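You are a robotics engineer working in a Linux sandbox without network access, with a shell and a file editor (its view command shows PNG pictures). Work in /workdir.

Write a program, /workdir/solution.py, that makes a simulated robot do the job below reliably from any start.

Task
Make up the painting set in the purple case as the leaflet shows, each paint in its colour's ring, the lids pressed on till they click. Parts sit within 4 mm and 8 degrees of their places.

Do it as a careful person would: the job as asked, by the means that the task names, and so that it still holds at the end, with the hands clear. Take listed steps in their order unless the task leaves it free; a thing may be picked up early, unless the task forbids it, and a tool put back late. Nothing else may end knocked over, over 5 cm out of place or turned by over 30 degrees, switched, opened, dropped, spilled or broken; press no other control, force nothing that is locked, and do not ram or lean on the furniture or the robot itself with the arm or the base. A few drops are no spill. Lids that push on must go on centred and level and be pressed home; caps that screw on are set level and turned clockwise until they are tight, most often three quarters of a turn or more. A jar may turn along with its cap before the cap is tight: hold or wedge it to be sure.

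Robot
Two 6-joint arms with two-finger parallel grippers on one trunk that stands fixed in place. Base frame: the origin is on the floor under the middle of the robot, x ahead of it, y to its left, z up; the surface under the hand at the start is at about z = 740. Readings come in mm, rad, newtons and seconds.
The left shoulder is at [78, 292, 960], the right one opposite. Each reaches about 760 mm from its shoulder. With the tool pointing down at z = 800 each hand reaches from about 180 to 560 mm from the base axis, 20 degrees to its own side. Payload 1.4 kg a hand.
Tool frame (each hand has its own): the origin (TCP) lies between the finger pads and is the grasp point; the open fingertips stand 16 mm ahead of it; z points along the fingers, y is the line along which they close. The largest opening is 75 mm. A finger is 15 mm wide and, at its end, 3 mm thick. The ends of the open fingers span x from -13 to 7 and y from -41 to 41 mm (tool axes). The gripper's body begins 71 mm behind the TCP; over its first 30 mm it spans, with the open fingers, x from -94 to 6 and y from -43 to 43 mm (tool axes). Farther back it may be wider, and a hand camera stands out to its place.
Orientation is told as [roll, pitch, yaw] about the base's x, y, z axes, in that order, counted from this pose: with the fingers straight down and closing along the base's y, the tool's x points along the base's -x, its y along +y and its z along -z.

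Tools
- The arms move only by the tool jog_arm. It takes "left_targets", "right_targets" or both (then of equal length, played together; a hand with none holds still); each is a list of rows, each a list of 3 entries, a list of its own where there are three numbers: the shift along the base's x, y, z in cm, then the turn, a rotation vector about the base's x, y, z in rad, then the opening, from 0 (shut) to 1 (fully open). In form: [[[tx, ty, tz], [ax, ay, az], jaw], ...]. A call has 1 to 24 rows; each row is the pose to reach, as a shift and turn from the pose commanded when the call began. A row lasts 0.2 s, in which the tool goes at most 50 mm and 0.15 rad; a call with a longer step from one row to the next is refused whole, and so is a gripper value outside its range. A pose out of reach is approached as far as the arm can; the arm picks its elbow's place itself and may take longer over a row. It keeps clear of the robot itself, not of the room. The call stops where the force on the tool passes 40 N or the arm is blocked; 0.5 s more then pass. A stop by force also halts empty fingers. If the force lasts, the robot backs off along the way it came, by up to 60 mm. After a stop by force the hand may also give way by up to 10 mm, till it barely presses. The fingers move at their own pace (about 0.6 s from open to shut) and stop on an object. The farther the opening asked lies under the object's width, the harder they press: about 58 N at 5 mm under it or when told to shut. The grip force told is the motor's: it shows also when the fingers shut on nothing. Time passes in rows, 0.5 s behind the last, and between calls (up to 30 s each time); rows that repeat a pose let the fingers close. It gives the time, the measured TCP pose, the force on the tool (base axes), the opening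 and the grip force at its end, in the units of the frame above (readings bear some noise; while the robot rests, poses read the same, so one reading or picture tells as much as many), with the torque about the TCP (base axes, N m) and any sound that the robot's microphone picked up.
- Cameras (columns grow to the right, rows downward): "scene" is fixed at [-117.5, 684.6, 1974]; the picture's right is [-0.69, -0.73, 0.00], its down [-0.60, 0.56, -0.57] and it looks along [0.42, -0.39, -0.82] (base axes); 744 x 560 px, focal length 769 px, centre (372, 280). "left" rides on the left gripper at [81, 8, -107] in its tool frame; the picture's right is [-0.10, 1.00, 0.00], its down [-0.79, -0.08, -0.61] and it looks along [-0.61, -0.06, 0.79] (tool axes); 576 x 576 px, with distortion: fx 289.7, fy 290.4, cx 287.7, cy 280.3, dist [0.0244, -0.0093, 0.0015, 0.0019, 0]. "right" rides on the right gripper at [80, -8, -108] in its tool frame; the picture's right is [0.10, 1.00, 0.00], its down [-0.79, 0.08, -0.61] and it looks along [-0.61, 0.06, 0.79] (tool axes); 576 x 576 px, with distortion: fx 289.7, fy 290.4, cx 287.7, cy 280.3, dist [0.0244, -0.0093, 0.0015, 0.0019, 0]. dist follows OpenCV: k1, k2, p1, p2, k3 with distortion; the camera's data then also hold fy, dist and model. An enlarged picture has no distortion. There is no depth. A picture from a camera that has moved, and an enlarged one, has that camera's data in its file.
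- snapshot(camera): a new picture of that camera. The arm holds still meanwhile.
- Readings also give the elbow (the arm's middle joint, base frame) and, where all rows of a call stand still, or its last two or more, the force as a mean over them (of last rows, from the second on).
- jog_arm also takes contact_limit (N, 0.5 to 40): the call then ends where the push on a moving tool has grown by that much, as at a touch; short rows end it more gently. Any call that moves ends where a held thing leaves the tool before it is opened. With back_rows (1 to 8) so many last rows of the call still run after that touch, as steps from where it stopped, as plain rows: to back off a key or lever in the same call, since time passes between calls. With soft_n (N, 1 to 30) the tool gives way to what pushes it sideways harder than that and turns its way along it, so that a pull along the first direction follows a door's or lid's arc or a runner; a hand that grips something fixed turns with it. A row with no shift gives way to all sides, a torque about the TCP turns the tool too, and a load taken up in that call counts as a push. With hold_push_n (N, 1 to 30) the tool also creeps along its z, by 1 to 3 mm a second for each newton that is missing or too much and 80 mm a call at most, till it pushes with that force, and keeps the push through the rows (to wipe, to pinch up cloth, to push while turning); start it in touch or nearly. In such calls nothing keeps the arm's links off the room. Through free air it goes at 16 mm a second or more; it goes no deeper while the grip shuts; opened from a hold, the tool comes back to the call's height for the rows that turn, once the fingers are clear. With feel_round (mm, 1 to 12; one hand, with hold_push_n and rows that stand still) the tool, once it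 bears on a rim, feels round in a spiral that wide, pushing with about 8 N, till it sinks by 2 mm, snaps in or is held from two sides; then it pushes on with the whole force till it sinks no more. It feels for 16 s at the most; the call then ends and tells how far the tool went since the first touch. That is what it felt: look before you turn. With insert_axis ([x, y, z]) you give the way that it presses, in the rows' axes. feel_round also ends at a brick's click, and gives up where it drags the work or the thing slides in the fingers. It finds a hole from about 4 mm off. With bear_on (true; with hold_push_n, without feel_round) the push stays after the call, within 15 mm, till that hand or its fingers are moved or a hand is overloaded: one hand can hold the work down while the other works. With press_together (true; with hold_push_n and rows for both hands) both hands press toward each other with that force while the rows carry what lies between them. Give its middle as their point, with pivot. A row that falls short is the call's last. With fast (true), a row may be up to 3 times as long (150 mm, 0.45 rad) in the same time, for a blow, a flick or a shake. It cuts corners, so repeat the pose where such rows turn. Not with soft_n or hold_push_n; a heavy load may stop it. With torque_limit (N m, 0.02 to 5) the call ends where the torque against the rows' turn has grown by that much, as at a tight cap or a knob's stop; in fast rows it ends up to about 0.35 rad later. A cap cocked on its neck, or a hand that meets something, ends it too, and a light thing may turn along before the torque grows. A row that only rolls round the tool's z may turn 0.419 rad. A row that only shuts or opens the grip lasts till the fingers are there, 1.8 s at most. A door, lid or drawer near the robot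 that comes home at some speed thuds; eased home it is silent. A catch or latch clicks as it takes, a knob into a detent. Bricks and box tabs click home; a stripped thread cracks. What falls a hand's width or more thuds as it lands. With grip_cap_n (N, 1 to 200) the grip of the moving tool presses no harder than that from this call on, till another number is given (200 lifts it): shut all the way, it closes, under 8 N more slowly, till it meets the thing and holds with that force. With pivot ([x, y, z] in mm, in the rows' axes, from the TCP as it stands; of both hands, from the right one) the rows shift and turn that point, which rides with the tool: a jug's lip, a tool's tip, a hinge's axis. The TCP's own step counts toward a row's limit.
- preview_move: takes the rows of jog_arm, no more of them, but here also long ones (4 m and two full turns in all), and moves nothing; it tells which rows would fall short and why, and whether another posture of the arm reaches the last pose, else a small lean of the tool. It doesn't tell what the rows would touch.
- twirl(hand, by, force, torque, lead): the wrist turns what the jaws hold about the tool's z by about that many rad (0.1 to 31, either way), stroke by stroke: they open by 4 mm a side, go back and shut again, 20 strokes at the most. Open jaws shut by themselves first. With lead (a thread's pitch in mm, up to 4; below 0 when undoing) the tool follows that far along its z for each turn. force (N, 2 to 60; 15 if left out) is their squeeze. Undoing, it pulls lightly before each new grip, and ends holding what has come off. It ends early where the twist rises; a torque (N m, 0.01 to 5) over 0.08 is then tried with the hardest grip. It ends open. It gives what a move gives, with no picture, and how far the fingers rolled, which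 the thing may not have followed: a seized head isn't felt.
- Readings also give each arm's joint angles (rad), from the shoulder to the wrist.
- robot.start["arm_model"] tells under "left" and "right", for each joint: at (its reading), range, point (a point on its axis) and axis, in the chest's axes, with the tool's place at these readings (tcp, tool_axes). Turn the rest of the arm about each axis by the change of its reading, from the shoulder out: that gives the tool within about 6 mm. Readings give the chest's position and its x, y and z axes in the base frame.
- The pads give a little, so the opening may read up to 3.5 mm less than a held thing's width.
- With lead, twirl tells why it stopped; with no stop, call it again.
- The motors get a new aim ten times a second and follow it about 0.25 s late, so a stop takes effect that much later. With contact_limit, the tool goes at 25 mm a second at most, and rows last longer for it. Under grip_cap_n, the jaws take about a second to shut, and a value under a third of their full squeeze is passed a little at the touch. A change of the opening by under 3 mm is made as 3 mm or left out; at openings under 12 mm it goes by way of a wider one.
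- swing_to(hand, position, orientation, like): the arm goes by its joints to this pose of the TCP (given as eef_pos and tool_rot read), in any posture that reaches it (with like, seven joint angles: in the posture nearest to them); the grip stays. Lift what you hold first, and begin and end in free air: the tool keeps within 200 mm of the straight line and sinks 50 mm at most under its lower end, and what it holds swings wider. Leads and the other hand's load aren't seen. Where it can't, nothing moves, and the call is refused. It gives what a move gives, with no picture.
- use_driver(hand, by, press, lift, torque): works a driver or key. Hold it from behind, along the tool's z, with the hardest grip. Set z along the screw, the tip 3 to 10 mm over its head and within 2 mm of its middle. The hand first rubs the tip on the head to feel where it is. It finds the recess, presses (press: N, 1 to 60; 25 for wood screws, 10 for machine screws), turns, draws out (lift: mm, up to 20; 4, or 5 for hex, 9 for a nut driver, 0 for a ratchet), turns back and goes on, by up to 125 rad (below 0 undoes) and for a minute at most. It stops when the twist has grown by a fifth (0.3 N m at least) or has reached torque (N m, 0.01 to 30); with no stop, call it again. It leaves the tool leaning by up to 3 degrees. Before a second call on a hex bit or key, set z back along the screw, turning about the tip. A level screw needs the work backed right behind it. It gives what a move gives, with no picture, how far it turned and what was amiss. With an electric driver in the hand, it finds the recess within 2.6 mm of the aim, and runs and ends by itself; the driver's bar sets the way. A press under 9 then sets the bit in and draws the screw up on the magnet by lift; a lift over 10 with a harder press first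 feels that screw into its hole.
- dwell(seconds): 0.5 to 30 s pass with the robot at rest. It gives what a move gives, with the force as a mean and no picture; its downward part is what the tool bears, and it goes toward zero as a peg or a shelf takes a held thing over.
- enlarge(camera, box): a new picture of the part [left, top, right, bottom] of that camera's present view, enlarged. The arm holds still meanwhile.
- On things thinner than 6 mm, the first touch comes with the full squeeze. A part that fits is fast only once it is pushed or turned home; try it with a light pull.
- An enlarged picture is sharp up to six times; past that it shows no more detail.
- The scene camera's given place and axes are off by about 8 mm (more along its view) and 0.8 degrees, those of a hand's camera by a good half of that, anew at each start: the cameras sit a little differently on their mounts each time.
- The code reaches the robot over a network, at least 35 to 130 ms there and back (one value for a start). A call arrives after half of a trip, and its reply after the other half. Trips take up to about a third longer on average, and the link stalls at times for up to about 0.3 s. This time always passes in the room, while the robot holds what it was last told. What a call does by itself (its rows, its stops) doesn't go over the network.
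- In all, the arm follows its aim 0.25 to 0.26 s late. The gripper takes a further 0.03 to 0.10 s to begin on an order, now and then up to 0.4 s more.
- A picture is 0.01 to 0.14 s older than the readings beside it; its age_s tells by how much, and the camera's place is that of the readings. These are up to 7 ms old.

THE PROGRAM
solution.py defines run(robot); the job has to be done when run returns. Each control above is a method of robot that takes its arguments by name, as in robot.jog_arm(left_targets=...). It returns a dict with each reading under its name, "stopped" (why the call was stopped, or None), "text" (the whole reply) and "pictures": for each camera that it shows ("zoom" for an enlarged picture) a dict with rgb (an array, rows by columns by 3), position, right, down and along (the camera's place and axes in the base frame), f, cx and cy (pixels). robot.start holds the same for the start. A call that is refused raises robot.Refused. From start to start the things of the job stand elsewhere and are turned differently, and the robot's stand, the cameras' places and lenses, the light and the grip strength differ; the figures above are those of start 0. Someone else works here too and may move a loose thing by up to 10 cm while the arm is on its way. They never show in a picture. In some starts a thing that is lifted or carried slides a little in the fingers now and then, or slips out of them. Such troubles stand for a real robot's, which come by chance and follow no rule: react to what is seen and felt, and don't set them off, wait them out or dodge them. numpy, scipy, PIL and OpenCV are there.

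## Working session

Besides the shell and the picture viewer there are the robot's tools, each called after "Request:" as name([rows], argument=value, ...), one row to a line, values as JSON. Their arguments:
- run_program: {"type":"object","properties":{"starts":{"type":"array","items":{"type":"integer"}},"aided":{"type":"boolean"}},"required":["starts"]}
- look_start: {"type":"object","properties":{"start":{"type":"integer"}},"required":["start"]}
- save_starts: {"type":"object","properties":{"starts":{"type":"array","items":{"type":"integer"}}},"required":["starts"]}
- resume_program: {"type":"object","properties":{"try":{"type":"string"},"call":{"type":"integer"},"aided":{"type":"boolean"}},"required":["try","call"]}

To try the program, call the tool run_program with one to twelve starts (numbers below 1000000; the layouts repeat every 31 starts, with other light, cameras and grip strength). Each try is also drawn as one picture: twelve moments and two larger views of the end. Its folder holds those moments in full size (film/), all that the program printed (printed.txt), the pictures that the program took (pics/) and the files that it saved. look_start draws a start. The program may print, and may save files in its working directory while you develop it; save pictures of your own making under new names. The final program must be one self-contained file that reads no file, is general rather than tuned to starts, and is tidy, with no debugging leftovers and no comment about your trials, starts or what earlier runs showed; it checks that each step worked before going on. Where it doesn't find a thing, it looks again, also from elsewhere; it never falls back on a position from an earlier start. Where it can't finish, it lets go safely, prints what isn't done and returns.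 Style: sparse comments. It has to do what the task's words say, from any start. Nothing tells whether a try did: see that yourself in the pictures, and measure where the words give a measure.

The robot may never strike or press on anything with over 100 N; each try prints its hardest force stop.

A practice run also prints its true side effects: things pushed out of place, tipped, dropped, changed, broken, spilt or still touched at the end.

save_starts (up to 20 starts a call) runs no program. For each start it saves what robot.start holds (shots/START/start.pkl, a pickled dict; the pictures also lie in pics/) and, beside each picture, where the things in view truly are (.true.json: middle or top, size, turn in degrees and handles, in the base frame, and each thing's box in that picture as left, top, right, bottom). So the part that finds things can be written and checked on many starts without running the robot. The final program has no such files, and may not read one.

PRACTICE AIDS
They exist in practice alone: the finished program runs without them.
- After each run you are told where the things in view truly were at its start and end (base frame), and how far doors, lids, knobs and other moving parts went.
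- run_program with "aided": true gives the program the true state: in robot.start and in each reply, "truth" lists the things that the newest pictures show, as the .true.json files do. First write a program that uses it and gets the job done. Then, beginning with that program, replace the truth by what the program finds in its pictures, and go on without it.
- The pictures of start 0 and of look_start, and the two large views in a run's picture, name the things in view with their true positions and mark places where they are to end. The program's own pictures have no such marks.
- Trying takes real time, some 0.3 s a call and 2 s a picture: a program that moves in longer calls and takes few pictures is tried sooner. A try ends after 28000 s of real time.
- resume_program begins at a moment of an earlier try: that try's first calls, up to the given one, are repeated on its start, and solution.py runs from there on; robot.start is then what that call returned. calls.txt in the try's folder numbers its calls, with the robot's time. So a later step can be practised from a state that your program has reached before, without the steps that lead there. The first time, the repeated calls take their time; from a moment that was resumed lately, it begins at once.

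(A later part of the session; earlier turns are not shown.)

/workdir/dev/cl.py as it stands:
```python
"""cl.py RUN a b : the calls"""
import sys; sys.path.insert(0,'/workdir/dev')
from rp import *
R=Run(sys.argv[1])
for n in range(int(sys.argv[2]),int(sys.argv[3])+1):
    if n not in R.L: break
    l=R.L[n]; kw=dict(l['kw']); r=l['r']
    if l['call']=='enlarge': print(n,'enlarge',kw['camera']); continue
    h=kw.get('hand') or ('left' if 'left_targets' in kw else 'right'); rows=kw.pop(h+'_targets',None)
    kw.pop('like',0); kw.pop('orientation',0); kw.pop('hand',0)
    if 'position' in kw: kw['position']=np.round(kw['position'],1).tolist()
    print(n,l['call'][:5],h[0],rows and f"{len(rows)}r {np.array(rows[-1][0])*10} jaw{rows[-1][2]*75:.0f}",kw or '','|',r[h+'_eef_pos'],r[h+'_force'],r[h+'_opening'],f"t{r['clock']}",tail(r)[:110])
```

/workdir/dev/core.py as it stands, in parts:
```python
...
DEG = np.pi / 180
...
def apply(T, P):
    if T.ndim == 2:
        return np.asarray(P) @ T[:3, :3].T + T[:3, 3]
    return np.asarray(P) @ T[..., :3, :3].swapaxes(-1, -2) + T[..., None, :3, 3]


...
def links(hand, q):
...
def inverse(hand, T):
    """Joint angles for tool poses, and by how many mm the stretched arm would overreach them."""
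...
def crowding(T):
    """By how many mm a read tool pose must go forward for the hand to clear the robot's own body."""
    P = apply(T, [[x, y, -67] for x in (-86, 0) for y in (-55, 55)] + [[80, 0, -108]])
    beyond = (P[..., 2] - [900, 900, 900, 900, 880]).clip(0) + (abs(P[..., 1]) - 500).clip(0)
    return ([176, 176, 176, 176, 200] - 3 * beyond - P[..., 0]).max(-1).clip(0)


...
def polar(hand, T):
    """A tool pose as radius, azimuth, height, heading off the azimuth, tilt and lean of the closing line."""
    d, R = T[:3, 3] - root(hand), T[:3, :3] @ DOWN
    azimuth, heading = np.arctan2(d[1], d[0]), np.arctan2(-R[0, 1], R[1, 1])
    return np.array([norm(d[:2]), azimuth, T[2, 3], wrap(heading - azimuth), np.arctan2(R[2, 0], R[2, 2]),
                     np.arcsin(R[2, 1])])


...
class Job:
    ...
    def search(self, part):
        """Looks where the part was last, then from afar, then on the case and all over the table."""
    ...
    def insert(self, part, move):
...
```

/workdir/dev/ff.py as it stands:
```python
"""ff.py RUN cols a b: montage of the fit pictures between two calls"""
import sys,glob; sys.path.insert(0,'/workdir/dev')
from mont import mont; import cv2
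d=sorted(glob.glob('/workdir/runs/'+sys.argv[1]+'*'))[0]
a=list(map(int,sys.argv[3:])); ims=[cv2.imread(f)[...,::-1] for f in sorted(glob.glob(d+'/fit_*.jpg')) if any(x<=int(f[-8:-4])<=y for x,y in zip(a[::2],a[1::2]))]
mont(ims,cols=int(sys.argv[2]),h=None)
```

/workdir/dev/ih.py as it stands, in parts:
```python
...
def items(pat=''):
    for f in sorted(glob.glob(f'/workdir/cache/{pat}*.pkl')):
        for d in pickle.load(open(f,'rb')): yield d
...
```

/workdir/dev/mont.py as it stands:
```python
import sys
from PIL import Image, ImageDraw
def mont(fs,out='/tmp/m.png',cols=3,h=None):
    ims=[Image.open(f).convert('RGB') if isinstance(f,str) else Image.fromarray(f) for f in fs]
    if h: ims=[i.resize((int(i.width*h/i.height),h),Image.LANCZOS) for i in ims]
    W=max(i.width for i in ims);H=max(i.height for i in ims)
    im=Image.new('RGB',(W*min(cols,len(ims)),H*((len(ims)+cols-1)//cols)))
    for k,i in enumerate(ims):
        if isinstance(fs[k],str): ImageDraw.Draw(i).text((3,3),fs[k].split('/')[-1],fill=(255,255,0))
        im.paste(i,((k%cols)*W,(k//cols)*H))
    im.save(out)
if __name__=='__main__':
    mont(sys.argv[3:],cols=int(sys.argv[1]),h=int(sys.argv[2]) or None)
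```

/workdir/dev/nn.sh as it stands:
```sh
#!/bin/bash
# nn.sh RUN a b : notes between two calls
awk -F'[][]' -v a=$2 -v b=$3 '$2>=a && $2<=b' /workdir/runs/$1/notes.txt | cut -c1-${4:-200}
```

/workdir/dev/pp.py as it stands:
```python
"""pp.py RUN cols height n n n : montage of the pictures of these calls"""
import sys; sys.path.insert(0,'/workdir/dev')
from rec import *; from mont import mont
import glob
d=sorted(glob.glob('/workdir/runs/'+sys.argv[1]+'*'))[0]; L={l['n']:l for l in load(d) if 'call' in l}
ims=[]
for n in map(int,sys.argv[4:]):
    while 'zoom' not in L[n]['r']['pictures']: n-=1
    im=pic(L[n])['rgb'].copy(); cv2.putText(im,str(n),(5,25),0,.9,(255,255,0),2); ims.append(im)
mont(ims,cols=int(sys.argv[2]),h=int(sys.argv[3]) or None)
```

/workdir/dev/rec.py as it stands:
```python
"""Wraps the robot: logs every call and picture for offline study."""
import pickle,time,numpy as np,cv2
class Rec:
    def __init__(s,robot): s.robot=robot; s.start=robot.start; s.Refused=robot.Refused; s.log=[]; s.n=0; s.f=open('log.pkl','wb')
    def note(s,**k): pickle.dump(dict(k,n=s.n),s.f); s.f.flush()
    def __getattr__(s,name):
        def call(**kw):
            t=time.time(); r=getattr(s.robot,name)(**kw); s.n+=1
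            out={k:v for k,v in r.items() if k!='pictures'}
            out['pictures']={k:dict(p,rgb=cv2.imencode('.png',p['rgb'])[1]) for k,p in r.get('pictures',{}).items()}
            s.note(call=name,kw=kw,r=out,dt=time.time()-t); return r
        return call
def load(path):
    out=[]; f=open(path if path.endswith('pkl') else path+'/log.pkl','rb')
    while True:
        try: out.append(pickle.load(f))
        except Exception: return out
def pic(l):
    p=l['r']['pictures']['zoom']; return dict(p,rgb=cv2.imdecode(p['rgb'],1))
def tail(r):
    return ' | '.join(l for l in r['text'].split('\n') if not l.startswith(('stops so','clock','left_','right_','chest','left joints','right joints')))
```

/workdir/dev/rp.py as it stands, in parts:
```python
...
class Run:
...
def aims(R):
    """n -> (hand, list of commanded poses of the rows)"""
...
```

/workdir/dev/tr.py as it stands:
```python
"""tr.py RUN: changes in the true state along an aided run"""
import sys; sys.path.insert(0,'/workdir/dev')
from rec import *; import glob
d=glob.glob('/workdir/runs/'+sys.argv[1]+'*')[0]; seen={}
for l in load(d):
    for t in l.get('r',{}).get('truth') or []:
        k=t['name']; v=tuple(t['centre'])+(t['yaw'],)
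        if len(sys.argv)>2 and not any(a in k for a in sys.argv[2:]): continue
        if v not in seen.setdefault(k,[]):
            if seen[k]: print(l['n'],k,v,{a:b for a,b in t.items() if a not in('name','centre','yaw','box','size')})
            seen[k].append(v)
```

```bash
cd /workdir && cat src/20_view.py; cat dev/head.py dev/tail.py
```

```text
def given_pose(picture):
    u, _, vt = np.linalg.svd(np.array([picture["right"], picture["down"], picture["along"]]).T)
    return pose(picture["position"], u @ vt)


class View:
    """An undistorted picture. Camera poses are given apart from it, as frame-from-camera."""

    def __init__(self, picture, name=None, white=(5.44, 5.42, 5.34)):
        self.name, self.rgb, self.given = name, picture["rgb"], given_pose(picture)
        self.f = picture["f"]
        self.centre = np.array([picture["cx"], picture["cy"]]) - 0.5
        self.size = np.array(self.rgb.shape[1::-1])
        self.smooth = cv2.GaussianBlur(self.rgb.astype(np.float32), (0, 0), 0.8)
        self.log = np.log(self.smooth + 10)
        self.hidden = np.zeros(self.rgb.shape[:2], np.uint8)
        self.white = white_of(self.log[::4, ::4], white)
        self.light = self.white.mean()

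    def about(self, cam, P, radius):
        """A copy whose white has the tint of the light round a point."""
        view = copy.copy(self)
        u = self.project(cam, P + vec(*np.mgrid[-1:1:70j, -1:1:70j], 0) * radius)
        view.white = self.light + chroma(white_of(sample(self.log, u)[self.shows(u)], self.white))
        return view

    def project(self, cam, P):
        v = (np.asarray(P) - cam[:3, 3]) @ cam[:3, :3]
        return self.f * v[..., :2] / np.maximum(v[..., 2:], 1e-3) + self.centre

    def rays(self, cam, u):
        u = np.asarray(u, float)
        return np.concatenate([(u - self.centre) / self.f, np.ones(u.shape[:-1] + (1,))], -1) @ cam[:3, :3].T

    def ground(self, cam, u, z):
        d = self.rays(cam, u)
        return cam[:3, 3] + d * (z - cam[2, 3]) / np.minimum(d[..., 2:], -1e-3)

    def plan_view(self, cam, z, low, high, step):
        """The log colours on a level grid (rows along y), where they show, and the grid's points."""
        X, Y = np.meshgrid(np.arange(low[0], high[0], step), np.arange(low[1], high[1], step))
        P = vec(X, Y, z)
        u = self.project(cam, P)
        return sample(self.log, u), self.shows(u), P

    def shows(self, u, margin=2):
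        ok = ((u > margin) & (u < self.size - 1 - margin)).all(-1)
        i = np.where(ok[..., None], u, 0).astype(int)
        return ok & (self.hidden[i[..., 1], i[..., 0]] == 0)

    def hide(self, u, grow=0, mask=None):
        mask = self.hidden if mask is None else mask
        hull = cv2.convexHull(np.clip(u, -9000, 9000).round().astype(np.int32))
        cv2.fillConvexPoly(mask, hull, 1)
        if grow:
            cv2.polylines(mask, [hull], True, 1, int(2 * grow) + 1)

    def slopes(self, cam, P, n):
        """How far points move along the picture normals n per unit of their own shift."""
        v = (P - cam[:3, 3]) @ cam[:3, :3]
        g = np.c_[n, -(n * v[:, :2]).sum(1) / v[:, 2]] * self.f / v[:, 2:]
        return g @ cam[:3, :3].T

    def normals(self, cam, P, along, across):
        u = self.project(cam, P)
        t = unit(self.project(cam, P + 0.1 * along) - u)
        n = np.c_[t[:, 1], -t[:, 0]]
        side = ((self.project(cam, P + 0.1 * across) - u) * n).sum(1)
        return u, n * np.where(side < 0, -1, 1)[:, None]


def sample(image, u):
    u = np.clip(u, -1e4, 1e4).astype(np.float32)
    return cv2.remap(image, u[..., 0], u[..., 1], cv2.INTER_LINEAR, borderMode=cv2.BORDER_REPLICATE)


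def peak(g, k):
    i = np.arange(len(k))
    k = np.clip(k, 1, g.shape[1] - 2)
    a, b, c = g[i, k - 1], g[i, k], g[i, k + 1]
    return k + np.clip(0.5 * (a - c) / np.minimum(a - 2 * b + c, -1e-9), -1, 1)


def scan(view, u, n, reach, measure):
    """Along each normal, the place where a measure of the log colour rises most.

    Gives its offset in pixels, its strength and the log colours before and behind it."""
    s = np.arange(-reach - 3, reach + 3.1, 0.5)
    line, beside = u[:, None] + s[None, :, None] * n[:, None], 1.3 * n[:, None, ::-1] * [1, -1]
    values = sum(sample(view.smooth, line + k * beside) for k in (-1, 0, 1)) / 3
    logs = np.log(values + 10)
    level = measure(logs)
    step = (level[:, 6:] - level[:, :-6])[:, 3:-3]
    k = (step * (1 - 0.35 * (s[6:-6] / reach) ** 2)).argmax(1)
    i = np.arange(len(k))
    sharp = norm(values[:, 2:] - values[:, :-2])
    near = abs(np.arange(sharp.shape[1]) - (k + 5)[:, None]) <= 3
    at = peak(sharp, (sharp * near).argmax(1))
    return s[0] + 0.5 * (at + 1), step[i, k], logs[i, k], logs[i, k + 12]


def ridges(view, u, n, reach, most=4):
    """Along each normal, the offsets of the sharpest changes of colour, with weights from 0 to 1."""
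    s = np.arange(-reach - 1, reach + 1.1, 0.5)
    line, beside = u[:, None] + s[None, :, None] * n[:, None], 1.3 * n[:, None, ::-1] * [1, -1]
    values = sum(sample(view.smooth, line + k * beside) for k in (-1, 0, 1)) / 3
    sharp = norm(values[:, 2:] - values[:, :-2])
    tops = np.pad((sharp[:, 1:-1] > sharp[:, 2:]) & (sharp[:, 1:-1] >= sharp[:, :-2]), ((0, 0), (1, 1))) * sharp
    order = np.argsort(-tops, 1)[:, :most]
    strength = np.take_along_axis(tops, order, 1)
    offsets = s[0] + 0.5 * (vec(*[peak(sharp, k) for k in order.T]) + 1)
    return offsets, strength ** 2 / (strength ** 2 + 6 ** 2)


def chroma(logs):
    return logs - logs.mean(-1, keepdims=True)


def greenness(logs):
    return logs[..., 1] - (logs[..., 0] + logs[..., 2]) / 2


def table_green(logs):
    return (abs(greenness(logs) - 0.18) < 0.09) & (logs[..., 1] > logs[..., 0])


def white_of(logs, otherwise):
    """The log colour that white has in the light which falls on the table."""
    table = logs[table_green(logs) & (logs.mean(-1) > 4.3)]
    if len(table) < 1200:
        return np.array(otherwise)
    return np.percentile(table.mean(1), 65) + 0.28 + np.median(chroma(table), 0) + [0.07, -0.11, 0.04]


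def purpleness(logs):
    return np.minimum(logs[..., 0], logs[..., 2]) - logs[..., 1]


def robust_step(J, r, prior, pull, scale):
    """One reweighted least-squares step for J x = r, with a prior that pulls toward x = pull."""
    w = 1 / (1 + (r / (4 * scale)) ** 2)
    for _ in range(5):
        H = J.T @ (J * w[:, None]) / scale ** 2
        x = np.linalg.solve(H + prior, J.T @ (w * r) / scale ** 2 + prior @ pull)
        w = 1 / (1 + ((r - J @ x) / (1.5 * scale)) ** 2) ** 2
    return x, H, r - J @ x


def stiffness(mm, deg):
    return np.diag(1 / np.r_[np.broadcast_to(mm, 3), np.broadcast_to(deg, 3) * DEG] ** 2)
import sys as _sys; _sys.path.insert(0,'/workdir/dev')
from rec import Rec as _Rec
import numpy as _np
_np.set_printoptions(suppress=True,precision=1,linewidth=190)
_R=[None]; _IMS=[]
def note(*a):
    r=_R[0]
    a=[f"[{r.n if r else 0}]"]+[f"{x:.2f}" if isinstance(x,(float,_np.floating)) else x for x in a]
    if r:
        with open('notes.txt','a') as f: print(*a,file=f)
    if not r or a[1] in ('SETBACK','clock'): print(*a,flush=True)
def show(v,cam,f,size=75,px=240):
    r=_R[0]
    c=v.project(cam,f.pose[:3,3]+[0,0,8]); s=v.f/((f.pose[:3,3]-cam[:3,3])@cam[:3,2])*size/px*(2 if f.model.name=='brush' else 1)
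    g=np.arange(px)-px/2; im=sample(v.rgb,c+s*vec(*np.meshgrid(g,g)))
    eye=inv(f.pose)@cam
    for P,col in((f.points,(255,0,0)),(v.project(eye,f.model.edges(eye[:3,3])[0]),(0,0,255))):
        for u in P: cv2.circle(im,tuple(((((u-c)/s+px/2)*16).clip(-9999,99999)).round().astype(int)),12,col,-1,cv2.LINE_AA,4)
    cv2.putText(im,f'{r.n if r else 0} {f.model.name} {f.share:.2f} {f.shown:.2f}',(3,12),0,.45,(255,255,0))
    if r: cv2.imwrite(f'fit_{r.n:04d}.jpg',im[...,::-1]); r.note(tag='fit',name=f.model.name,pose=f.pose,cam=cam,share=f.share,case=r.job.cal.case(),x=r.job.cal.x,held=r.job.held)
    else: _IMS.append(im)
def run(robot):
    robot=_R[0]=_Rec(robot); robot.job=Job(robot)
    try: robot.job.run()
    finally: note('clock',robot.job.rig.state['clock'])
```

```bash
cd /workdir && dev/nn.sh 022_start12 140 215 170; python3 dev/cl.py 022_start12 152 166 | cut -c1-200; dev/nn.sh 022_start12 335 376 120 | grep -E "brush|SETBACK"
```

```text
[140] confirm brush [ 0.4  0.7 -0.9] [-0.3  0.   0.2] 0.91 0.77 0.43
[140] around [ 0.2  0.1 -0.8] -0.34 [ 0.1 -0.4  0.1] miss [-0.2 -0.6  0.1] [1.5 0.5 0.5]
[141] gripped 8.70 10.00 34.40
[142] in hand [ 1.1 -3.5  6.9] [-9.6  1.   2.3] 0.43 0.51 3
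[142] sides [ 3. -3.]
[144] in hand [12.3 -0.5 -9.9] [ 0.   4.  -0.5] 0.84 0.78 3
[145] case left 227 0.76 0.75
[147] in hand [ 0.1  0.  -0.1] [-0.  -0.1  0. ] 0.85 0.76 0
[148] case left 213 0.75 0.40
[149] EDGE brush off [ 1.4 -0.4  1.9] [-0.2 -0.2  0.1] miss [ 1.  -0.5  1.4] u [-1. -0.] end [ 0.3 -0.3 -4.6] [0.1 0.3 0.3]
[151] case left 231 0.82 0.78
[151] seated brush [ 2.5 -0.6  1.8] [-0.   2.4  1.3] 0.69 0.97
[151] SETBACK brush there is no way to take it
[154] OUT OF REACH ght_elbow: [79.0, -196.0, 1192.0]
[156] scan left lost []
[156] PLAN brush [192.1 295.4] left 30.26 slot 2 1.05
[157] OUT OF REACH 002]
[158] SETBACK brush a move was refused: row 1 step
[161] OUT OF REACH .002]
[163] scan left lost []
[163] PLAN brush [191.5 295.5] left 30.26 slot 2 1.05
[164] OUT OF REACH 002]
[165] SETBACK brush a move was refused: row 1 step
[168] OUT OF REACH 002]
[170] scan left lost ['brush']
[170] seated brush [ 0.  -0.7  0.2] [-0.   0.1  0.1] 0.22 0.82
[170] seek brush [([297.0, 104.0, 749.0], np.float64(0.93))]
[170] SETBACK brush there is no way to take it
[174] scan left lost ['brush']
[174] seated brush [-1.9 -1.2  0.2] [ 0.  -0.1  0.8] 0.30 0.56
[174] seek brush [([296.0, 102.0, 746.0], np.float64(0.97)), ([293.0, 105.0, 753.0], np.float64(0.96)), ([294.0, 104.0, 751.0], np.float64(0.97)), ([357.0, 110.0, 758.0],
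[174] SETBACK brush there is no way to take it
[178] scan left lost ['brush']
[178] seated brush [-1.9 -0.9  0.1] [ 0.  -0.1  0.7] 0.32 0.57
[178] seek brush [([293.0, 106.0, 753.0], np.float64(0.96)), ([293.0, 106.0, 753.0], np.float64(0.96)), ([352.0, 109.0, 754.0], np.float64(0.62)), ([348.0, 110.0, 758.0],
[178] PLAN brush [292.9 105.8] right 0.00 slot 2 4.51
[184] lying brush [-1.9  0.7  0.9] 754.12 0.90 0.90 1.00
[185] lying brush [ 0. -0. -0.] 754.10 0.90 0.91 1.00
[185] PLAN brush [291.  106.5] right 0.00 slot 2 3.86
[187] confirm brush [0.3 0.4 0.6] [ 0.  -0.1 -0.4] 0.92 0.75 0.50
[187] around [ 1.4  3.3 -0.8] -3.27 [ 0.3  0.1 -0.6] miss [ 1.1  3.  -1.4] [ 0.2 -0.1  0.6]
[188] gripped 9.00 10.00 30.00
[189] in hand [1.4 0.7 2. ] [ 0.1 -4.7  1.6] 1.00 0.95 5
[189] sides [ 3.1 -3.1]
[193] in hand [ 1.1 -0.1 -2.3] [ 0.1 -5.4 -0.7] 0.96 0.86 2
[194] case right 204 0.84 0.56
[195] EDGE brush off [0.4 0.5 2.3] [-0.2  5.3  0.9] miss [0.6 0.1 0.3] u [-1.  0.] end [ 0.7 -1.5 -8.4] [-0.3  0.1  0.1]
[197] case right 182 0.92 0.66
[197] seated brush [-0.8 -0.2 -0.4] [-0.   2.5  0.3] 0.77 1.00
[197] PLAN yellow [ 558.3 -431.1] right 0.00 yellow 0.00
[199] lying yellow [ 4.2  3.8 -1.1] 738.93 0.95 0.95 1.00
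[200] lying yellow [ 0.3 -0.3  0.3] 739.28 0.95 0.95 1.00
[200] PLAN yellow [ 562.8 -427.5] right 0.00 yellow 0.00
[202] confirm yellow [ 0.2 -0.4  0.1] [ 0.1 -0.3  0. ] 0.95 0.84 1.00
[202] around [ 2.7 -0.3  0.8] -2.70 [-0.  -0.3  0. ] miss [2.5 0.1 0.7] [ 0.3 -0.   1.3]
[203] gripped 28.80 29.98 21.70
[204] in hand [ 0.9 -0.   2.8] [ 0.2 -0.4  0. ] 0.99 0.85 2
[204] sides [-0.4  0.5]
[207] in hand [ 0. -0. -0.] [ 0.  -0.1 -0. ] 0.98 0.85 1
[208] case right 115 0.91 1.56
[209] EDGE yellow off [-2.1  4.3  4. ] [ 0.3 -0.4  0.3] miss [0.4 0.7 1.9] u [ 0.5 -0.9] end [-0.5 -0.  -8.1] [0.  0.3 0.1]
[211] case right 150 0.96 0.89
[211] seated yellow [ 0.6 -0.5  1.4] [ 0.2 -0.2 -0. ] 0.77 1.00
[211] PLAN pink [ 426.5 -360.2] right 0.00 pink 0.00
[213] lying pink [ 3.5  1.4 -1.6] 738.45 0.95 0.95 1.00
[214] lying pink [0.1 0.  0. ] 738.47 0.96 0.96 1.00
[214] PLAN pink [ 430.2 -358.8] right 0.00 pink 0.00
152 jog_a l 6r [-0.9  0.8 36.5] jaw25  | [323.3, 101.5, 847.0] [-0.3, 0.6, -1.7] 24.8 t312.8 
153 swing l None {'position': [325.9, 100.0, 850.2]} | [324.8, 100.5, 847.7] [-0.9, 0.6, -0.3] 24.8 t313.6 
154 jog_a l 11r [-122.1  187.4   68.5] jaw75  | [236.0, 239.3, 902.1] [0.5, -2.3, 2.0] 75.0 t315.2 left hand out of reach, approached as far as the arm can: row 5 (row 5: the arm would meet the robot'
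155 swing l None {'position': [236.2, 239.0, 902.1]} | [236.2, 239.6, 902.1] [0.4, -0.5, -0.4] 75.0 t316.0 
156 enlarge left
157 jog_a l 24r [-29.   53.9 -78.8] jaw50  | [235.5, 240.3, 899.9] [-2.0, -0.5, -0.3] 57.0 t317.5 left hand out of reach, approached as far as the arm can: row 2 (row 2: the arm would meet the robot's
158 swing l None {'position': [235.4, 240.4, 900.1]} | [234.6, 240.4, 899.4] [-0.4, 0.3, 0.9] 49.9 t318.3 
159 jog_a l 6r [-0.7  0.2 39.3] jaw58  | [234.1, 240.4, 936.9] [-0.2, 0.8, -0.7] 58.0 t320.2 
160 swing l None {'position': [234.8, 240.5, 939.4]} | [234.5, 240.1, 938.0] [-0.3, 0.3, -1.3] 58.0 t320.9 
161 jog_a l 8r [-76.1  50.3 -20.4] jaw75  | [216.4, 251.0, 934.3] [1.5, -2.2, 1.7] 75.0 t322.0 left hand out of reach, approached as far as the arm can: row 2 (row 2: the arm would meet the robot's bo
162 swing l None {'position': [216.8, 251.0, 934.4]} | [216.5, 250.9, 934.3] [0.1, -0.6, -0.3] 75.0 t322.8 
163 enlarge left
164 jog_a l 24r [ -10.1   41.9 -111.3] jaw50  | [215.8, 251.2, 932.8] [-0.1, -2.0, -2.3] 54.9 t324.3 left hand out of reach, approached as far as the arm can: row 2 (row 2: the arm would meet the robo
165 swing l None {'position': [215.6, 251.1, 932.6]} | [215.7, 251.2, 932.7] [0.3, 0.1, 0.1] 51.1 t325.1 
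166 jog_a l 6r [ 0.3  0.2 40.1] jaw59  | [215.8, 251.3, 971.0] [-0.6, -0.4, -2.5] 58.9 t327.2 
[338] seated brush [-1.9 -0.1 -0.2] [-0.   0.1 -0.3] 0.90 0.28
[338] seated brush [-1.  -7.1 -1.5] [ 0.  -0.1  0.4] 0.18 1.00
[340] seated brush [0.7 4.9 1.2] [-0.   4.1 -3.9] 0.18 1.00
[343] seated brush [ 0.2 -0.6  0.1] [-0.  -0.5 -2.6] 0.21 1.00
[343] SETBACK review not seen in place: brush
[345] PLAN brush [193.3 286.9] left 35.51 slot 1 2.48
[351] lying brush [-0.4  6.6 -6.7] 750.56 0.90 0.93 1.00
[352] lying brush [1.1 4.3 2.5] 753.06 0.95 0.95 1.00
[353] lying brush [-0.1 -0.2 -0.1] 752.93 0.96 0.97 1.00
[353] PLAN brush [193.9 297.6] left 35.51 slot 1 3.48
[355] confirm brush [-1.8 -2.6 -1.5] [ 1.1 -0.1  0.4] 0.91 0.85 0.97
[357] confirm brush [ 1.9  0.1 -0.9] [ 1.4 -0.1 -0.2] 0.44 0.42 1.00
[357] lying brush [-5.2 -0.4 -0.5] 751.00 0.96 0.97 0.97
[359] confirm brush [0.1 0.2 0.1] [ 1.  -0.1  0.1] 0.95 0.89 1.00
[366] EDGE brush off [0.1 0.1 1.1] [0.  0.1 0.1] miss [ 0.4 -0.4  0.5] u [-1. -0.] end [ 0.8  0.7 -8.5] [0.2 0.1 0.2]
[368] seated brush [-0.8 -0.3  0.8] [-0.   6.2 -0.7] 0.80 1.00
[370] seated brush [-0.2 -1.5 -0.2] [ 0.  -0.  -0.1] 0.50 1.00
[370] seated brush [-3.4 -1.5 -0.3] [ 0.  -0.3  0.4] 0.92 0.23
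[372] seated brush [-0.7  0.4 -1.1] [-0.   7.7  2. ] 0.56 1.00
```

```bash
cd /workdir && python3 dev/tr.py 022_start12 brush | head -30; python3 dev/cl.py 022_start12 139 151 | cut -c1-150; python3 dev/pp.py 022_start12 4 330 140 142 144 147 148 151 156 174
```

```text
1 chunky paint brush (246.0, 286.0, 757.0, 174.0) {'tilt': 90, 'foot_top_z': [752.0, 762.0]}
141 chunky paint brush (202.0, 290.0, 757.0, 169.0) {'tilt': 90, 'foot_top_z': [752.0, 762.0]}
141 chunky paint brush (245.0, 286.0, 757.0, 169.0) {'tilt': 90, 'foot_top_z': [752.0, 762.0]}
142 chunky paint brush (202.0, 290.0, 757.0, 170.0) {'tilt': 90, 'foot_top_z': [752.0, 762.0]}
143 chunky paint brush (321.0, 102.0, 768.0, -5.0) {'tilt': 95, 'foot_top_z': [757.0, 778.0]}
145 chunky paint brush (320.0, 102.0, 768.0, -5.0) {'tilt': 95, 'foot_top_z': [757.0, 778.0]}
146 chunky paint brush (301.0, 104.0, 769.0, 2.0) {'tilt': 97, 'foot_top_z': [756.0, 782.0]}
149 chunky paint brush (299.0, 101.0, 762.0, 176.0) {'tilt': 85, 'foot_top_z': [751.0, 772.0]}
150 chunky paint brush (300.0, 102.0, 760.0, 180.0) {'tilt': 84, 'foot_top_z': [748.0, 772.0]}
186 chunky paint brush (300.0, 102.0, 760.0, 179.0) {'tilt': 84, 'foot_top_z': [748.0, 772.0]}
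188 chunky paint brush (300.0, 100.0, 760.0, -155.0) {'tilt': 84, 'foot_top_z': [748.0, 772.0]}
190 chunky paint brush (320.0, -31.0, 787.0, 108.0) {'tilt': 81, 'foot_top_z': [772.0, 802.0]}
191 chunky paint brush (350.0, -151.0, 782.0, 12.0) {'tilt': 76, 'foot_top_z': [762.0, 803.0]}
192 chunky paint brush (342.0, -154.0, 772.0, 9.0) {'tilt': 77, 'foot_top_z': [752.0, 791.0]}
195 chunky paint brush (341.0, -154.0, 754.0, 49.0) {'tilt': 89, 'foot_top_z': [748.0, 760.0]}
196 chunky paint brush (341.0, -154.0, 753.0, -90.0) {'tilt': 90, 'foot_top_z': [748.0, 758.0]}
354 chunky paint brush (201.0, 291.0, 757.0, 175.0) {'tilt': 90, 'foot_top_z': [750.0, 764.0]}
356 chunky paint brush (196.0, 291.0, 757.0, -5.0) {'tilt': 90, 'foot_top_z': [750.0, 764.0]}
360 chunky paint brush (193.0, 291.0, 757.0, -5.0) {'tilt': 90, 'foot_top_z': [750.0, 764.0]}
362 chunky paint brush (347.0, 101.0, 782.0, 87.0) {'tilt': 85, 'foot_top_z': [770.0, 794.0]}
363 chunky paint brush (342.0, 103.0, 773.0, 88.0) {'tilt': 86, 'foot_top_z': [762.0, 784.0]}
366 chunky paint brush (340.0, 102.0, 754.0, 90.0) {'tilt': 89, 'foot_top_z': [746.0, 762.0]}
367 chunky paint brush (340.0, 102.0, 753.0, 90.0) {'tilt': 90, 'foot_top_z': [746.0, 760.0]}
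139 jog_a l 13r [ -0.7  -3.4 -38.9] jaw24  | [247.7, 315.1, 770.8] [-0.8, -0.3, 0.8] 23.6 t292.2 
140 enlarge left
141 jog_a l 2r [1.1 0.6 1.2] jaw0 {'grip_cap_n': 25.0} | [247.7, 315.2, 770.9] [-0.1, 0.0, 0.1] 8.7 t294.2 
142 enlarge left
143 jog_a l 24r [  91.5 -214.6    7.5] jaw0  | [346.4, 98.7, 784.7] [0.7, 0.1, 2.9] 8.7 t299.8 
144 enlarge left
145 enlarge left
146 jog_a l 12r [-13.1  -1.1   9.3] jaw0  | [326.2, 100.1, 788.1] [0.1, 0.0, 0.3] 8.7 t303.4 
147 enlarge left
148 enlarge left
149 jog_a l 18r [  1.8  -1.2 -19.4] jaw0  | [326.6, 98.8, 773.7] [-1.0, -0.6, 3.3] 8.7 t308.2 
150 jog_a l 6r [-0.7  0.2 46.1] jaw17  | [325.2, 100.1, 810.4] [-0.6, 0.5, -1.3] 16.7 t310.4 
151 enlarge left
```

View /tmp/m.png

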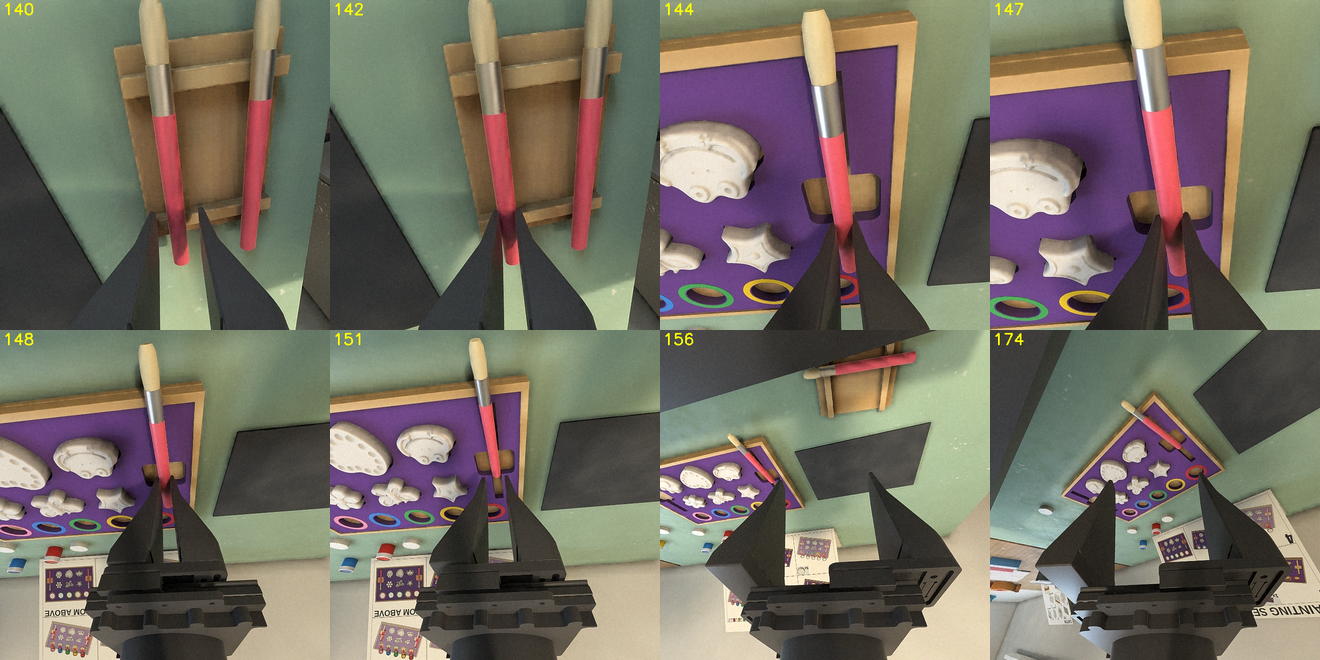

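```bash
cd /workdir && dev/nn.sh 022_start12 126 142 170; python3 dev/ff.py 022_start12 6 132 151; grep -h "PLAN brush" runs/022_start*/notes.txt | head -40
```

```text
[126] confirm butterfly [0.5 0.2 0.1] [-0.5 -0.5 -0.1] 0.83 0.62 1.00
[126] around [ 0.8  1.2 -0.9] 1.11 [-0.1 -0.2 -0.1] miss [ 0.3  1.  -1.1] [ 0.7 -0.2  1.4]
[127] gripped 53.00 54.06 22.00
[128] in hand [-0.3  0.2  0.9] [-0.9 -0.3  0.7] 0.86 0.70 0
[128] sides [ 1.5 -1.4]
[131] in hand [-0.2 -0.2  0.1] [-0.2 -0.  -0. ] 0.84 0.76 0
[132] case left 236 0.71 0.38
[133] EDGE butterfly off [ 1.4 -0.8  1.8] [ 0.1 -0.3 -0.2] miss [ 0.9 -0.4  1.3] u [-0.6 -0.8] end [ 1.1 -0.8 -6.9] [ 0.1 -0.6 -0.1]
[135] case left 269 0.74 0.47
[135] seated butterfly [-0.1 -0.8  0.6] [ 0.1 -0.1 -0.6] 0.89 1.00
[135] PLAN brush [242.3 327. ] left 12.00 slot 1 2.18
[137] lying brush [-1.7 -4.2  5.6] 753.10 0.79 0.91 1.00
[138] lying brush [ 0.1  0.2 -0.2] 752.94 0.79 0.90 1.00
[138] PLAN brush [240.7 322.9] left 12.00 slot 1 2.18
[140] confirm brush [ 0.4  0.7 -0.9] [-0.3  0.   0.2] 0.91 0.77 0.43
[140] around [ 0.2  0.1 -0.8] -0.34 [ 0.1 -0.4  0.1] miss [-0.2 -0.6  0.1] [1.5 0.5 0.5]
[141] gripped 8.70 10.00 34.40
[142] in hand [ 1.1 -3.5  6.9] [-9.6  1.   2.3] 0.43 0.51 3
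[142] sides [ 3. -3.]
[126] PLAN brush [284.7 342. ] left 0.00 slot 1 0.00
[129] PLAN brush [284.6 343.1] left 0.00 slot 1 0.00
[145] PLAN brush [328.2 336.1] left 27.00 slot 2 2.56
[149] PLAN brush [328.7 337.7] left 27.00 slot 2 2.56
[225] PLAN brush [379. 431.] left 0.00 slot 2 2.21
[228] PLAN brush [378.5 432.3] left 0.00 slot 2 2.21
[238] PLAN brush [421.  424.2] left 0.00 slot 1 10.72
[241] PLAN brush [422.9 423.8] left 0.00 slot 1 10.72
[135] PLAN brush [242.3 327. ] left 12.00 slot 1 2.18
[138] PLAN brush [240.7 322.9] left 12.00 slot 1 2.18
[156] PLAN brush [192.1 295.4] left 30.26 slot 2 1.05
[163] PLAN brush [191.5 295.5] left 30.26 slot 2 1.05
[178] PLAN brush [292.9 105.8] right 0.00 slot 2 4.51
[185] PLAN brush [291.  106.5] right 0.00 slot 2 3.86
[345] PLAN brush [193.3 286.9] left 35.51 slot 1 2.48
[353] PLAN brush [193.9 297.6] left 35.51 slot 1 3.48
[195] PLAN brush [355.4 307.4] left 0.00 slot 1 0.43
[198] PLAN brush [350.9 310.7] left 0.00 slot 1 0.00
[208] PLAN brush [309.2 305.6] left 27.00 slot 2 0.67
[212] PLAN brush [306.4 308.7] left 27.00 slot 2 0.67
[141] PLAN brush [340.2 307. ] left 0.00 slot 1 0.00
[144] PLAN brush [340.7 311.4] left 0.00 slot 1 0.00
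[154] PLAN brush [299.1 306.5] left 10.00 slot 2 0.06
[158] PLAN brush [296.8 309. ] left 10.00 slot 2 0.06
[159] PLAN brush [361.5 358.7] left 12.00 slot 1 0.50
[162] PLAN brush [362.1 360.8] left 12.00 slot 1 0.18
[172] PLAN brush [407.2 352.1] left 15.57 slot 2 3.11
[176] PLAN brush [403.3 349.5] left 15.57 slot 2 2.05
[383] PLAN brush [350.9 362.6] left 0.00 slot 1 1.00
[389] PLAN brush [351.7 363. ] left 0.00 slot 1 0.00
[400] PLAN brush [309.5 371.9] left 27.00 slot 2 6.22
[404] PLAN brush [308.2 371.1] left 27.00 slot 2 6.22
[151] PLAN brush [295.3 432.3] left 24.00 slot 1 2.13
[154] PLAN brush [294.6 433.8] left 24.00 slot 1 2.27
[169] PLAN brush [338.9 426.3] left 25.89 slot 2 2.71
[172] PLAN brush [336.5 423.6] left 25.89 slot 2 2.68
```

View /tmp/m.png

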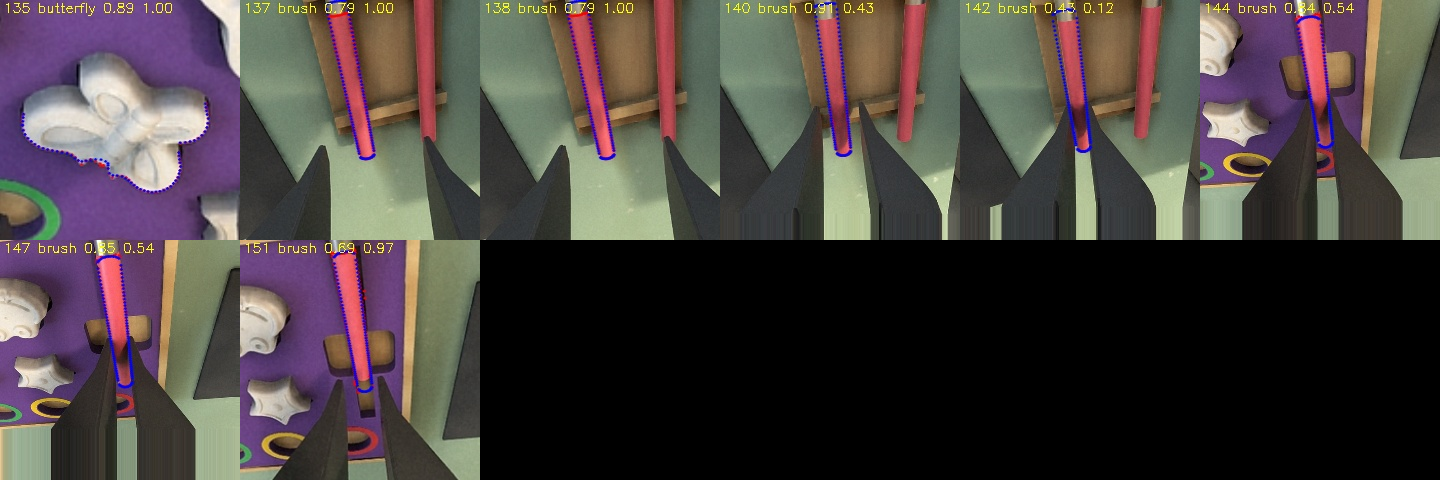

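```bash
cd /workdir && cat > dev/oor.py <<'E'
"""oor.py RUN... : poses that were out of reach"""
import sys,re; sys.path.insert(0,'/workdir/dev')
from rp import *
for name in sys.argv[1:]:
    R=Run(name); A=aims(R)
    for n,l in R.L.items():
        t=l['r'].get('text','')
        if l['call']=='jog_arm' and 'out of reach' in t and n in A:
            h,Ts=A[n]; m=re.search(r'as far as the arm can: (.*?)\n',t)
            rows=[int(x) for x in re.findall(r'row (\d+):',m[1])]
            print(name,n,h,m[1][:150])
            for k in sorted({rows[0]-2,rows[0]-1,len(Ts)-1}):
                if k<0: continue
                T=Ts[k]; c=polar(h,T); q=inverse(h,T)[0]; L=links(h,q)
                print('   row',k+1,T[:3,3],'r%.0f head%.0f tilt%.0f'%(c[0],c[3]/DEG,c[4]/DEG),'q',np.round(q,2).tolist(),'wrist',L[3][:3,3],'cam',apply(T,[80,0,-108]),'crowd',crowding(T))
E
python3 dev/oor.py 022_start12 022_start8 022_start4 022_start10 022_start1 022_start2 022_start9 022_start3 2>&1 | cut -c1-210 | head -40; grep -c "SWING REFUSED" runs/022*/notes.txt
```

```text
022_start12 154 left row 5 (row 5: the arm would meet the robot's body; short by 19.0 mm and 0.017 rad)
   row 4 [250.6 215.4 891.3] r208 head13 tilt15 q [0.43, -0.26, 2.39, 0.76, 1.65, 0.24] wrist [ 234.7  219.5 1135.1] cam [147.5 232.8 975.7] crowd 0.0
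   row 5 [225.2 254.5 906.2] r171 head6 tilt15 q [0.29, -0.45, 2.45, 0.88, 1.62, 0.12] wrist [ 206.6  256.6 1149.7] cam [121.2 269.5 990. ] crowd 0.0
   row 11 [203.8 287.4 918.7] r144 head1 tilt15 q [0.11, -0.59, 2.47, 1.0, 1.6, 0.03] wrist [ 183.2  286.2 1162.1] cam [  98.5  293.9 1002. ] crowd 0.0
022_start12 157 left row 2 (row 2: the arm would meet the robot's body; short by 7.0 mm and 0.105 rad)
   row 1 [234.6 240.9 898.4] r184 head7 tilt14 q [0.34, -0.37, 2.44, 0.83, 1.62, 0.13] wrist [ 218.4  244.3 1142.1] cam [132.1 260.3 983.1] crowd 0.0
   row 2 [233.  244.1 893.7] r182 head1 tilt15 q [0.3, -0.39, 2.47, 0.8, 1.56, 0.01] wrist [ 216.   251.6 1137.3] cam [133.1 275.8 977.8] crowd 0.0
   row 24 [207.2 292.9 823.3] r147 head-98 tilt19 q [0.03, 0.17, 2.39, 1.03, 1.3, -1.72] wrist [ 308.9  293.  1047.2] cam [256.8 396.9 892.4] crowd 0.0
022_start12 161 left row 2 (row 2: the arm would meet the robot's body; short by 25.0 mm and 0.017 rad)
   row 1 [223.4 247.3 935.7] r172 head7 tilt14 q [0.33, -0.46, 2.34, 1.01, 1.62, 0.13] wrist [ 206.8  250.2 1179.4] cam [ 120.6  265.7 1020.3] crowd 0.0
   row 2 [194.7 266.6 928. ] r139 head4 tilt15 q [0.27, -0.61, 2.44, 1.06, 1.61, 0.09] wrist [ 176.5  268.4 1171.7] cam [  91.1  282.7 1012.1] crowd 0.0
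   row 8 [158.7 290.8 919. ] r99 head2 tilt15 q [0.13, -0.82, 2.54, 1.15, 1.61, 0.05] wrist [ 138.3  289.9 1162.5] cam [  53.3  296.1 1002.3] crowd 0.0
022_start12 164 left row 2 (row 2: the arm would meet the robot's body; short by 10.0 mm and 0.122 rad)
   row 1 [215.9 251.4 930. ] r163 head5 tilt14 q [0.31, -0.49, 2.38, 1.01, 1.6, 0.09] wrist [ 199.8  254.9 1173.7] cam [ 114.   273.1 1014.9] crowd 0.0
   row 2 [215.4 254.  923.2] r162 head-2 tilt15 q [0.27, -0.5, 2.41, 0.98, 1.54, -0.04] wrist [ 198.8  261.4 1166.8] cam [ 116.3  288.  1007.5] crowd 0.0
   row 24 [206.7 292.9 823.1] r147 head-98 tilt19 q [0.03, 0.17, 2.39, 1.03, 1.3, -1.73] wrist [ 308.6  291.9 1047. ] cam [257.7 396.2 892.3] crowd 0.0
022_start12 168 left row 2 (row 2: the arm would meet the robot's body; short by 10.0 mm and 0.017 rad)
   row 1 [208.1 256.3 965.4] r154 head5 tilt15 q [0.3, -0.54, 2.26, 1.16, 1.61, 0.1] wrist [ 189.2  259.4 1209. ] cam [ 104.8  275.8 1049.1] crowd 0.0
   row 2 [186.7 271.1 945.3] r130 head3 tilt15 q [0.25, -0.65, 2.39, 1.15, 1.61, 0.07] wrist [ 167.4  272.8 1188.8] cam [  82.7  287.  1029. ] crowd 0.0
   row 8 [158.1 290.9 919. ] r99 head2 tilt15 q [0.13, -0.82, 2.54, 1.16, 1.61, 0.05] wrist [ 137.8  290.  1162.5] cam [  52.7  296.2 1002.3] crowd 0.0
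022_start12 349 left row 17 (row 17: the arm would meet the robot's body; short by 3.0 mm and 0.017 rad)
   row 16 [207.6 285.6 821.5] r148 head-91 tilt27 q [-0.07, 0.2, 2.39, 1.03, 1.17, -1.75] wrist [ 311.5  317.6 1041.6] cam [244.  402.9 876.1] crowd 0.0
   row 17 [205.7 285.6 819.8] r146 head-91 tilt27 q [-0.07, 0.21, 2.39, 1.03, 1.18, -1.75] wrist [ 311.2  316.7 1039.2] cam [242.8 402.6 874.6] crowd 0.0
   row 20 [202.9 285.5 817.6] r144 head-91 tilt27 q [-0.06, 0.22, 2.4, 1.02, 1.18, -1.74] wrist [ 310.9  315.4 1036. ] cam [241.  402.1 872.6] crowd 0.0
022_start2 359 right row 3 (row 3: joint 3, 4 at its end (1 is at the shoulder); short by 9.0 mm and 0.0 rad)
   row 2 [498.  -73.3 776.6] r493 head43 tilt1 q [0.52, 1.34, 0.47, 1.34, 1.53, -0.71] wrist [ 519.   -36.1 1017.4] cam [ 474.7 -151.7  883.2] crowd 0.0
   row 3 [498.7 -72.9 785.7] r494 head43 tilt1 q [0.52, 1.33, 0.46, 1.36, 1.53, -0.71] wrist [ 518.5  -36.4 1026.7] cam [ 474.8 -151.7  891.9] crowd 0.0
   row 6 [494.2 -75.8 816.8] r489 head43 tilt1 q [0.52, 1.3, 0.4, 1.45, 1.53, -0.71] wrist [ 515.4  -38.5 1057.7] cam [ 471.  -154.2  923.5] crowd 0.0
runs/022_start1/notes.txt:0
runs/022_start10/notes.txt:0
runs/022_start12/notes.txt:0
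runs/022_start2/notes.txt:0
runs/022_start3/notes.txt:0
runs/022_start4/notes.txt:1
runs/022_start8/notes.txt:0
runs/022_start9/notes.txt:0
```

```bash
cd /workdir && dev/nn.sh 022_start2 78 135 175 | grep -v "^\[[0-9]*\] \(case\|sides\)"; python3 dev/ed.py 022_start2 star; python3 dev/ed.py 022_start8 heart paw
```

```text
[78] in hand [ 0.4 -0.3 -0.7] [-0.3 -0.9 -0.5] 0.93 0.77 0
[80] EDGE frog off [ 1.4 -0.2  3.4] [-0.1  0.5  0.7] miss [ 1.3 -0.4  2.2] u [-0.8  0.6] end [-1.1  0.9 -7. ] [0.4 0.3 0. ]
[82] seated frog [-0.8  0.9 -0.2] [-0.1  0.1  0.4] 0.95 1.00
[82] PLAN star [328.3 459.4] left 0.00 star 0.00
[85] lying star [ 0.3  2.3 -0.6] 739.39 0.90 0.91 1.00
[86] lying star [-0.   0.2 -0. ] 739.39 0.91 0.92 1.00
[86] PLAN star [328.6 461.8] left 0.00 star 0.00
[88] confirm star [-0.3 -0.2 -0.1] [-0.  -0.5  0. ] 0.93 0.66 1.00
[88] around [0.6 0.  1.3] -0.56 [ 0.3 -0.2  0.2] miss [0.8 0.3 1.4] [0.9 0.5 0.6]
[89] gripped 41.40 42.31 22.40
[90] in hand [ 0.6  0.4 -0.3] [-0.1 -0.3 -0. ] 0.92 0.60 2
[93] in hand [-0.  -0.1  0.3] [-0.1 -0.  -0. ] 0.93 0.76 0
[95] EDGE star off [ 2.2 -1.1  2.1] [-0.2  0.   0.3] miss [ 1.4 -0.2  1.7] u [0.3 1. ] end [-0.1 -1.3 -0.7] [-0.6  0.5 -0.1]
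[97] in hand [ 0. -0. -0.] [ 0.1  0.1 -0. ] 0.93 0.74 2
[99] EDGE star off [ 1.2 -0.8  1.6] [-0.2 -0.2  0.1] miss [ 0.3 -0.3  1.2] u [0.3 1. ] end [-0.3 -1.7 -0.8] [-0.7 -0.  -0. ]
[101] in hand [ 0.1  0.3 -0.2] [ 0.6 -0.3 -0.2] 0.91 0.74 1
[103] EDGE star off [ 2.1 -1.5  3.7] [-0.2  0.   0.1] miss [ 0.4 -0.4  1.8] u [-0.3 -1. ] end [ 2.3  0.2 -2.7] [-0.2 -0.5  0.1]
[105] in hand [-0.1 -0.4  0.2] [-0.6  0.2  0.1] 0.92 0.73 0
[107] EDGE star off [1.8 0.8 1.4] [ 1.  -0.1  0. ] miss [0.6 0.3 0.9] u [-0.3 -1. ] end [ 1.6 -1.8 -0.9] [-0.3 -0.4 -0.2]
[109] in hand [-0.1 -0.3  0.4] [-1.   0.5  0.1] 0.92 0.77 1
[111] EDGE star off [ 2.1 -1.4  2.6] [ 0.6 -0.8 -0.1] miss [ 1.  -1.   1.9] u [0.3 1. ] end [-4.5 -2.1 -0.5] [-0.8  0.3 -0.4]
[113] in hand [ 0.   0.2 -0.2] [ 0.6 -0.2 -0. ] 0.93 0.76 0
[115] EDGE star off [ 2.3 -2.1  3.9] [-1.  -0.2  0. ] miss [ 0.9 -1.   2.2] u [0.3 1. ] end [-0.6 -1.9 -0.9] [-0.8  0.7 -0.1]
[115] SETBACK star it does not go home
[119] in hand [ 0.   0.1 -0.1] [ 0.2 -0.1 -0. ] 0.89 0.72 0
[128] scan left lost []
[128] PLAN star [330.4 462.8] left 0.00 star 0.00
[130] lying star [-0.8 -1.8  1.5] 738.34 0.88 0.88 1.00
[131] lying star [-0.2 -0.   0.6] 738.90 0.89 0.88 1.00
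[131] PLAN star [329.3 460.9] left 0.00 star 0.00
[133] confirm star [-0.2 -0.1 -0.1] [ 0.4 -0.6  0.1] 0.87 0.59 1.00
[133] around [ 0.  -0.2 -0.1] -0.18 [ 0.  -0.1  0.2] miss [ 0.2 -0.1 -0. ] [0.5 0.8 0.7]
[134] gripped 41.40 42.44 22.60
[135] in hand [ 0.5 -0.3  0.1] [ 0.4 -1.1 -0.4] 0.90 0.62 2
95 star l tilt1 tips5.8 u[0.3 1. ] est[-0.1 -1.3 -0.7] true [-4. -1.] -1.0 tilt 1 yaw 1 F [0.8, 0.6, 2.1]
99 star l tilt1 tips5.9 u[0.3 1. ] est[-0.3 -1.7 -0.8] true [-4. -1.] 0.0 tilt 1 yaw 1 F [0.3, 1.0, 3.4]
103 star l tilt1 tips6.1 u[-0.3 -1. ] est[ 2.3  0.2 -2.7] true [-2. -0.] -1.0 tilt 1 yaw 1 F [-4.4, 1.3, 1.4]
107 star l tilt0 tips5.8 u[-0.3 -1. ] est[ 1.6 -1.8 -0.9] true [-3. -3.] 0.0 tilt 1 yaw 0 F [4.0, -2.1, 1.5]
111 star l tilt0 tips5.5 u[0.3 1. ] est[-4.5 -2.1 -0.5] true [-8. -2.] 0.0 tilt 1 yaw 0 F [-2.9, 2.3, 4.1]
115 star l tilt1 tips5.8 u[0.3 1. ] est[-0.6 -1.9 -0.9] true [-4. -1.] -1.0 tilt 1 yaw 1 F [-1.6, 1.1, 2.2]
140 star l tilt1 tips7.1 u[0.3 1. ] est[-0.3 -0.9 -0.5] true [-4. -3.] -1.0 tilt 1 yaw 0 F [-3.3, 1.8, 2.9]
144 star l tilt2 tips7.2 u[0.3 1. ] est[-0.5 -2.8 -0.4] true [-4. -5.] -1.0 tilt 1 yaw 0 F [-3.8, 1.1, 4.1]
148 star l tilt0 tips7.3 u[-0.3 -1. ] est[ 2.6  0.4 -2.4] true [-2. -2.] -2.0 tilt 1 yaw 0 F [0.9, -0.6, 1.3]
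152 star l tilt0 tips7.2 u[-0.3 -1. ] est[ 1.8  0.6 -6.8] true [-3. -2.] -7.0 tilt 0 yaw 0 F [3.2, -1.3, 0.2]
142 heart l tilt34 tips2.1 u[ 0.6 -0.8] est[ 2.6  1.  -1.5] true [ 1.4 -2.3] -2.0 tilt 0 yaw 0 F [6.8, -3.8, -0.1]
146 heart l tilt33 tips2.1 u[ 0.6 -0.8] est[ 2.1  0.8 -1.4] true [ 1.4 -2.3] -2.0 tilt 0 yaw 0 F [6.5, -4.0, 1.2]
150 heart l tilt33 tips2.2 u[-0.5  0.8] est[-0.1 -0.4 -3.1] true [ 1.4 -2.3] -3.0 tilt 1 yaw 0 F [-6.0, 5.0, 2.5]
157 heart l tilt33 tips2.3 u[-0.6  0.8] est[ 0.5 -0.3 -2.9] true [ 2.4 -2.3] -2.0 tilt 0 yaw 0 F [-3.4, 3.2, 1.6]
161 heart l tilt35 tips2.1 u[ 0.6 -0.8] est[ 3.8 -3.9 -0. ] true [ 4.4 -8.3] -1.0 tilt 1 yaw 0 F [2.6, -2.1, 1.3]
165 heart l tilt34 tips2.1 u[ 0.5 -0.8] est[ 5.  -4.8  0.1] true [ 5.4 -7.3] -1.0 tilt 1 yaw 0 F [2.4, -1.2, 1.5]
191 heart l tilt33 tips7.6 u[ 0.7 -0.7] est[ 0.5  0.1 -7. ] true [ 1.4 -2.3] -8.0 tilt 1 yaw 0 F [4.1, -3.4, 0.0]
381 paw r tilt36 tips5.2 u[-0.8  0.6] est[ 1.   0.  -5.3] true [-1.3  1.8] -5.0 tilt 2 yaw 0 F [-3.9, -2.0, 0.8]
```

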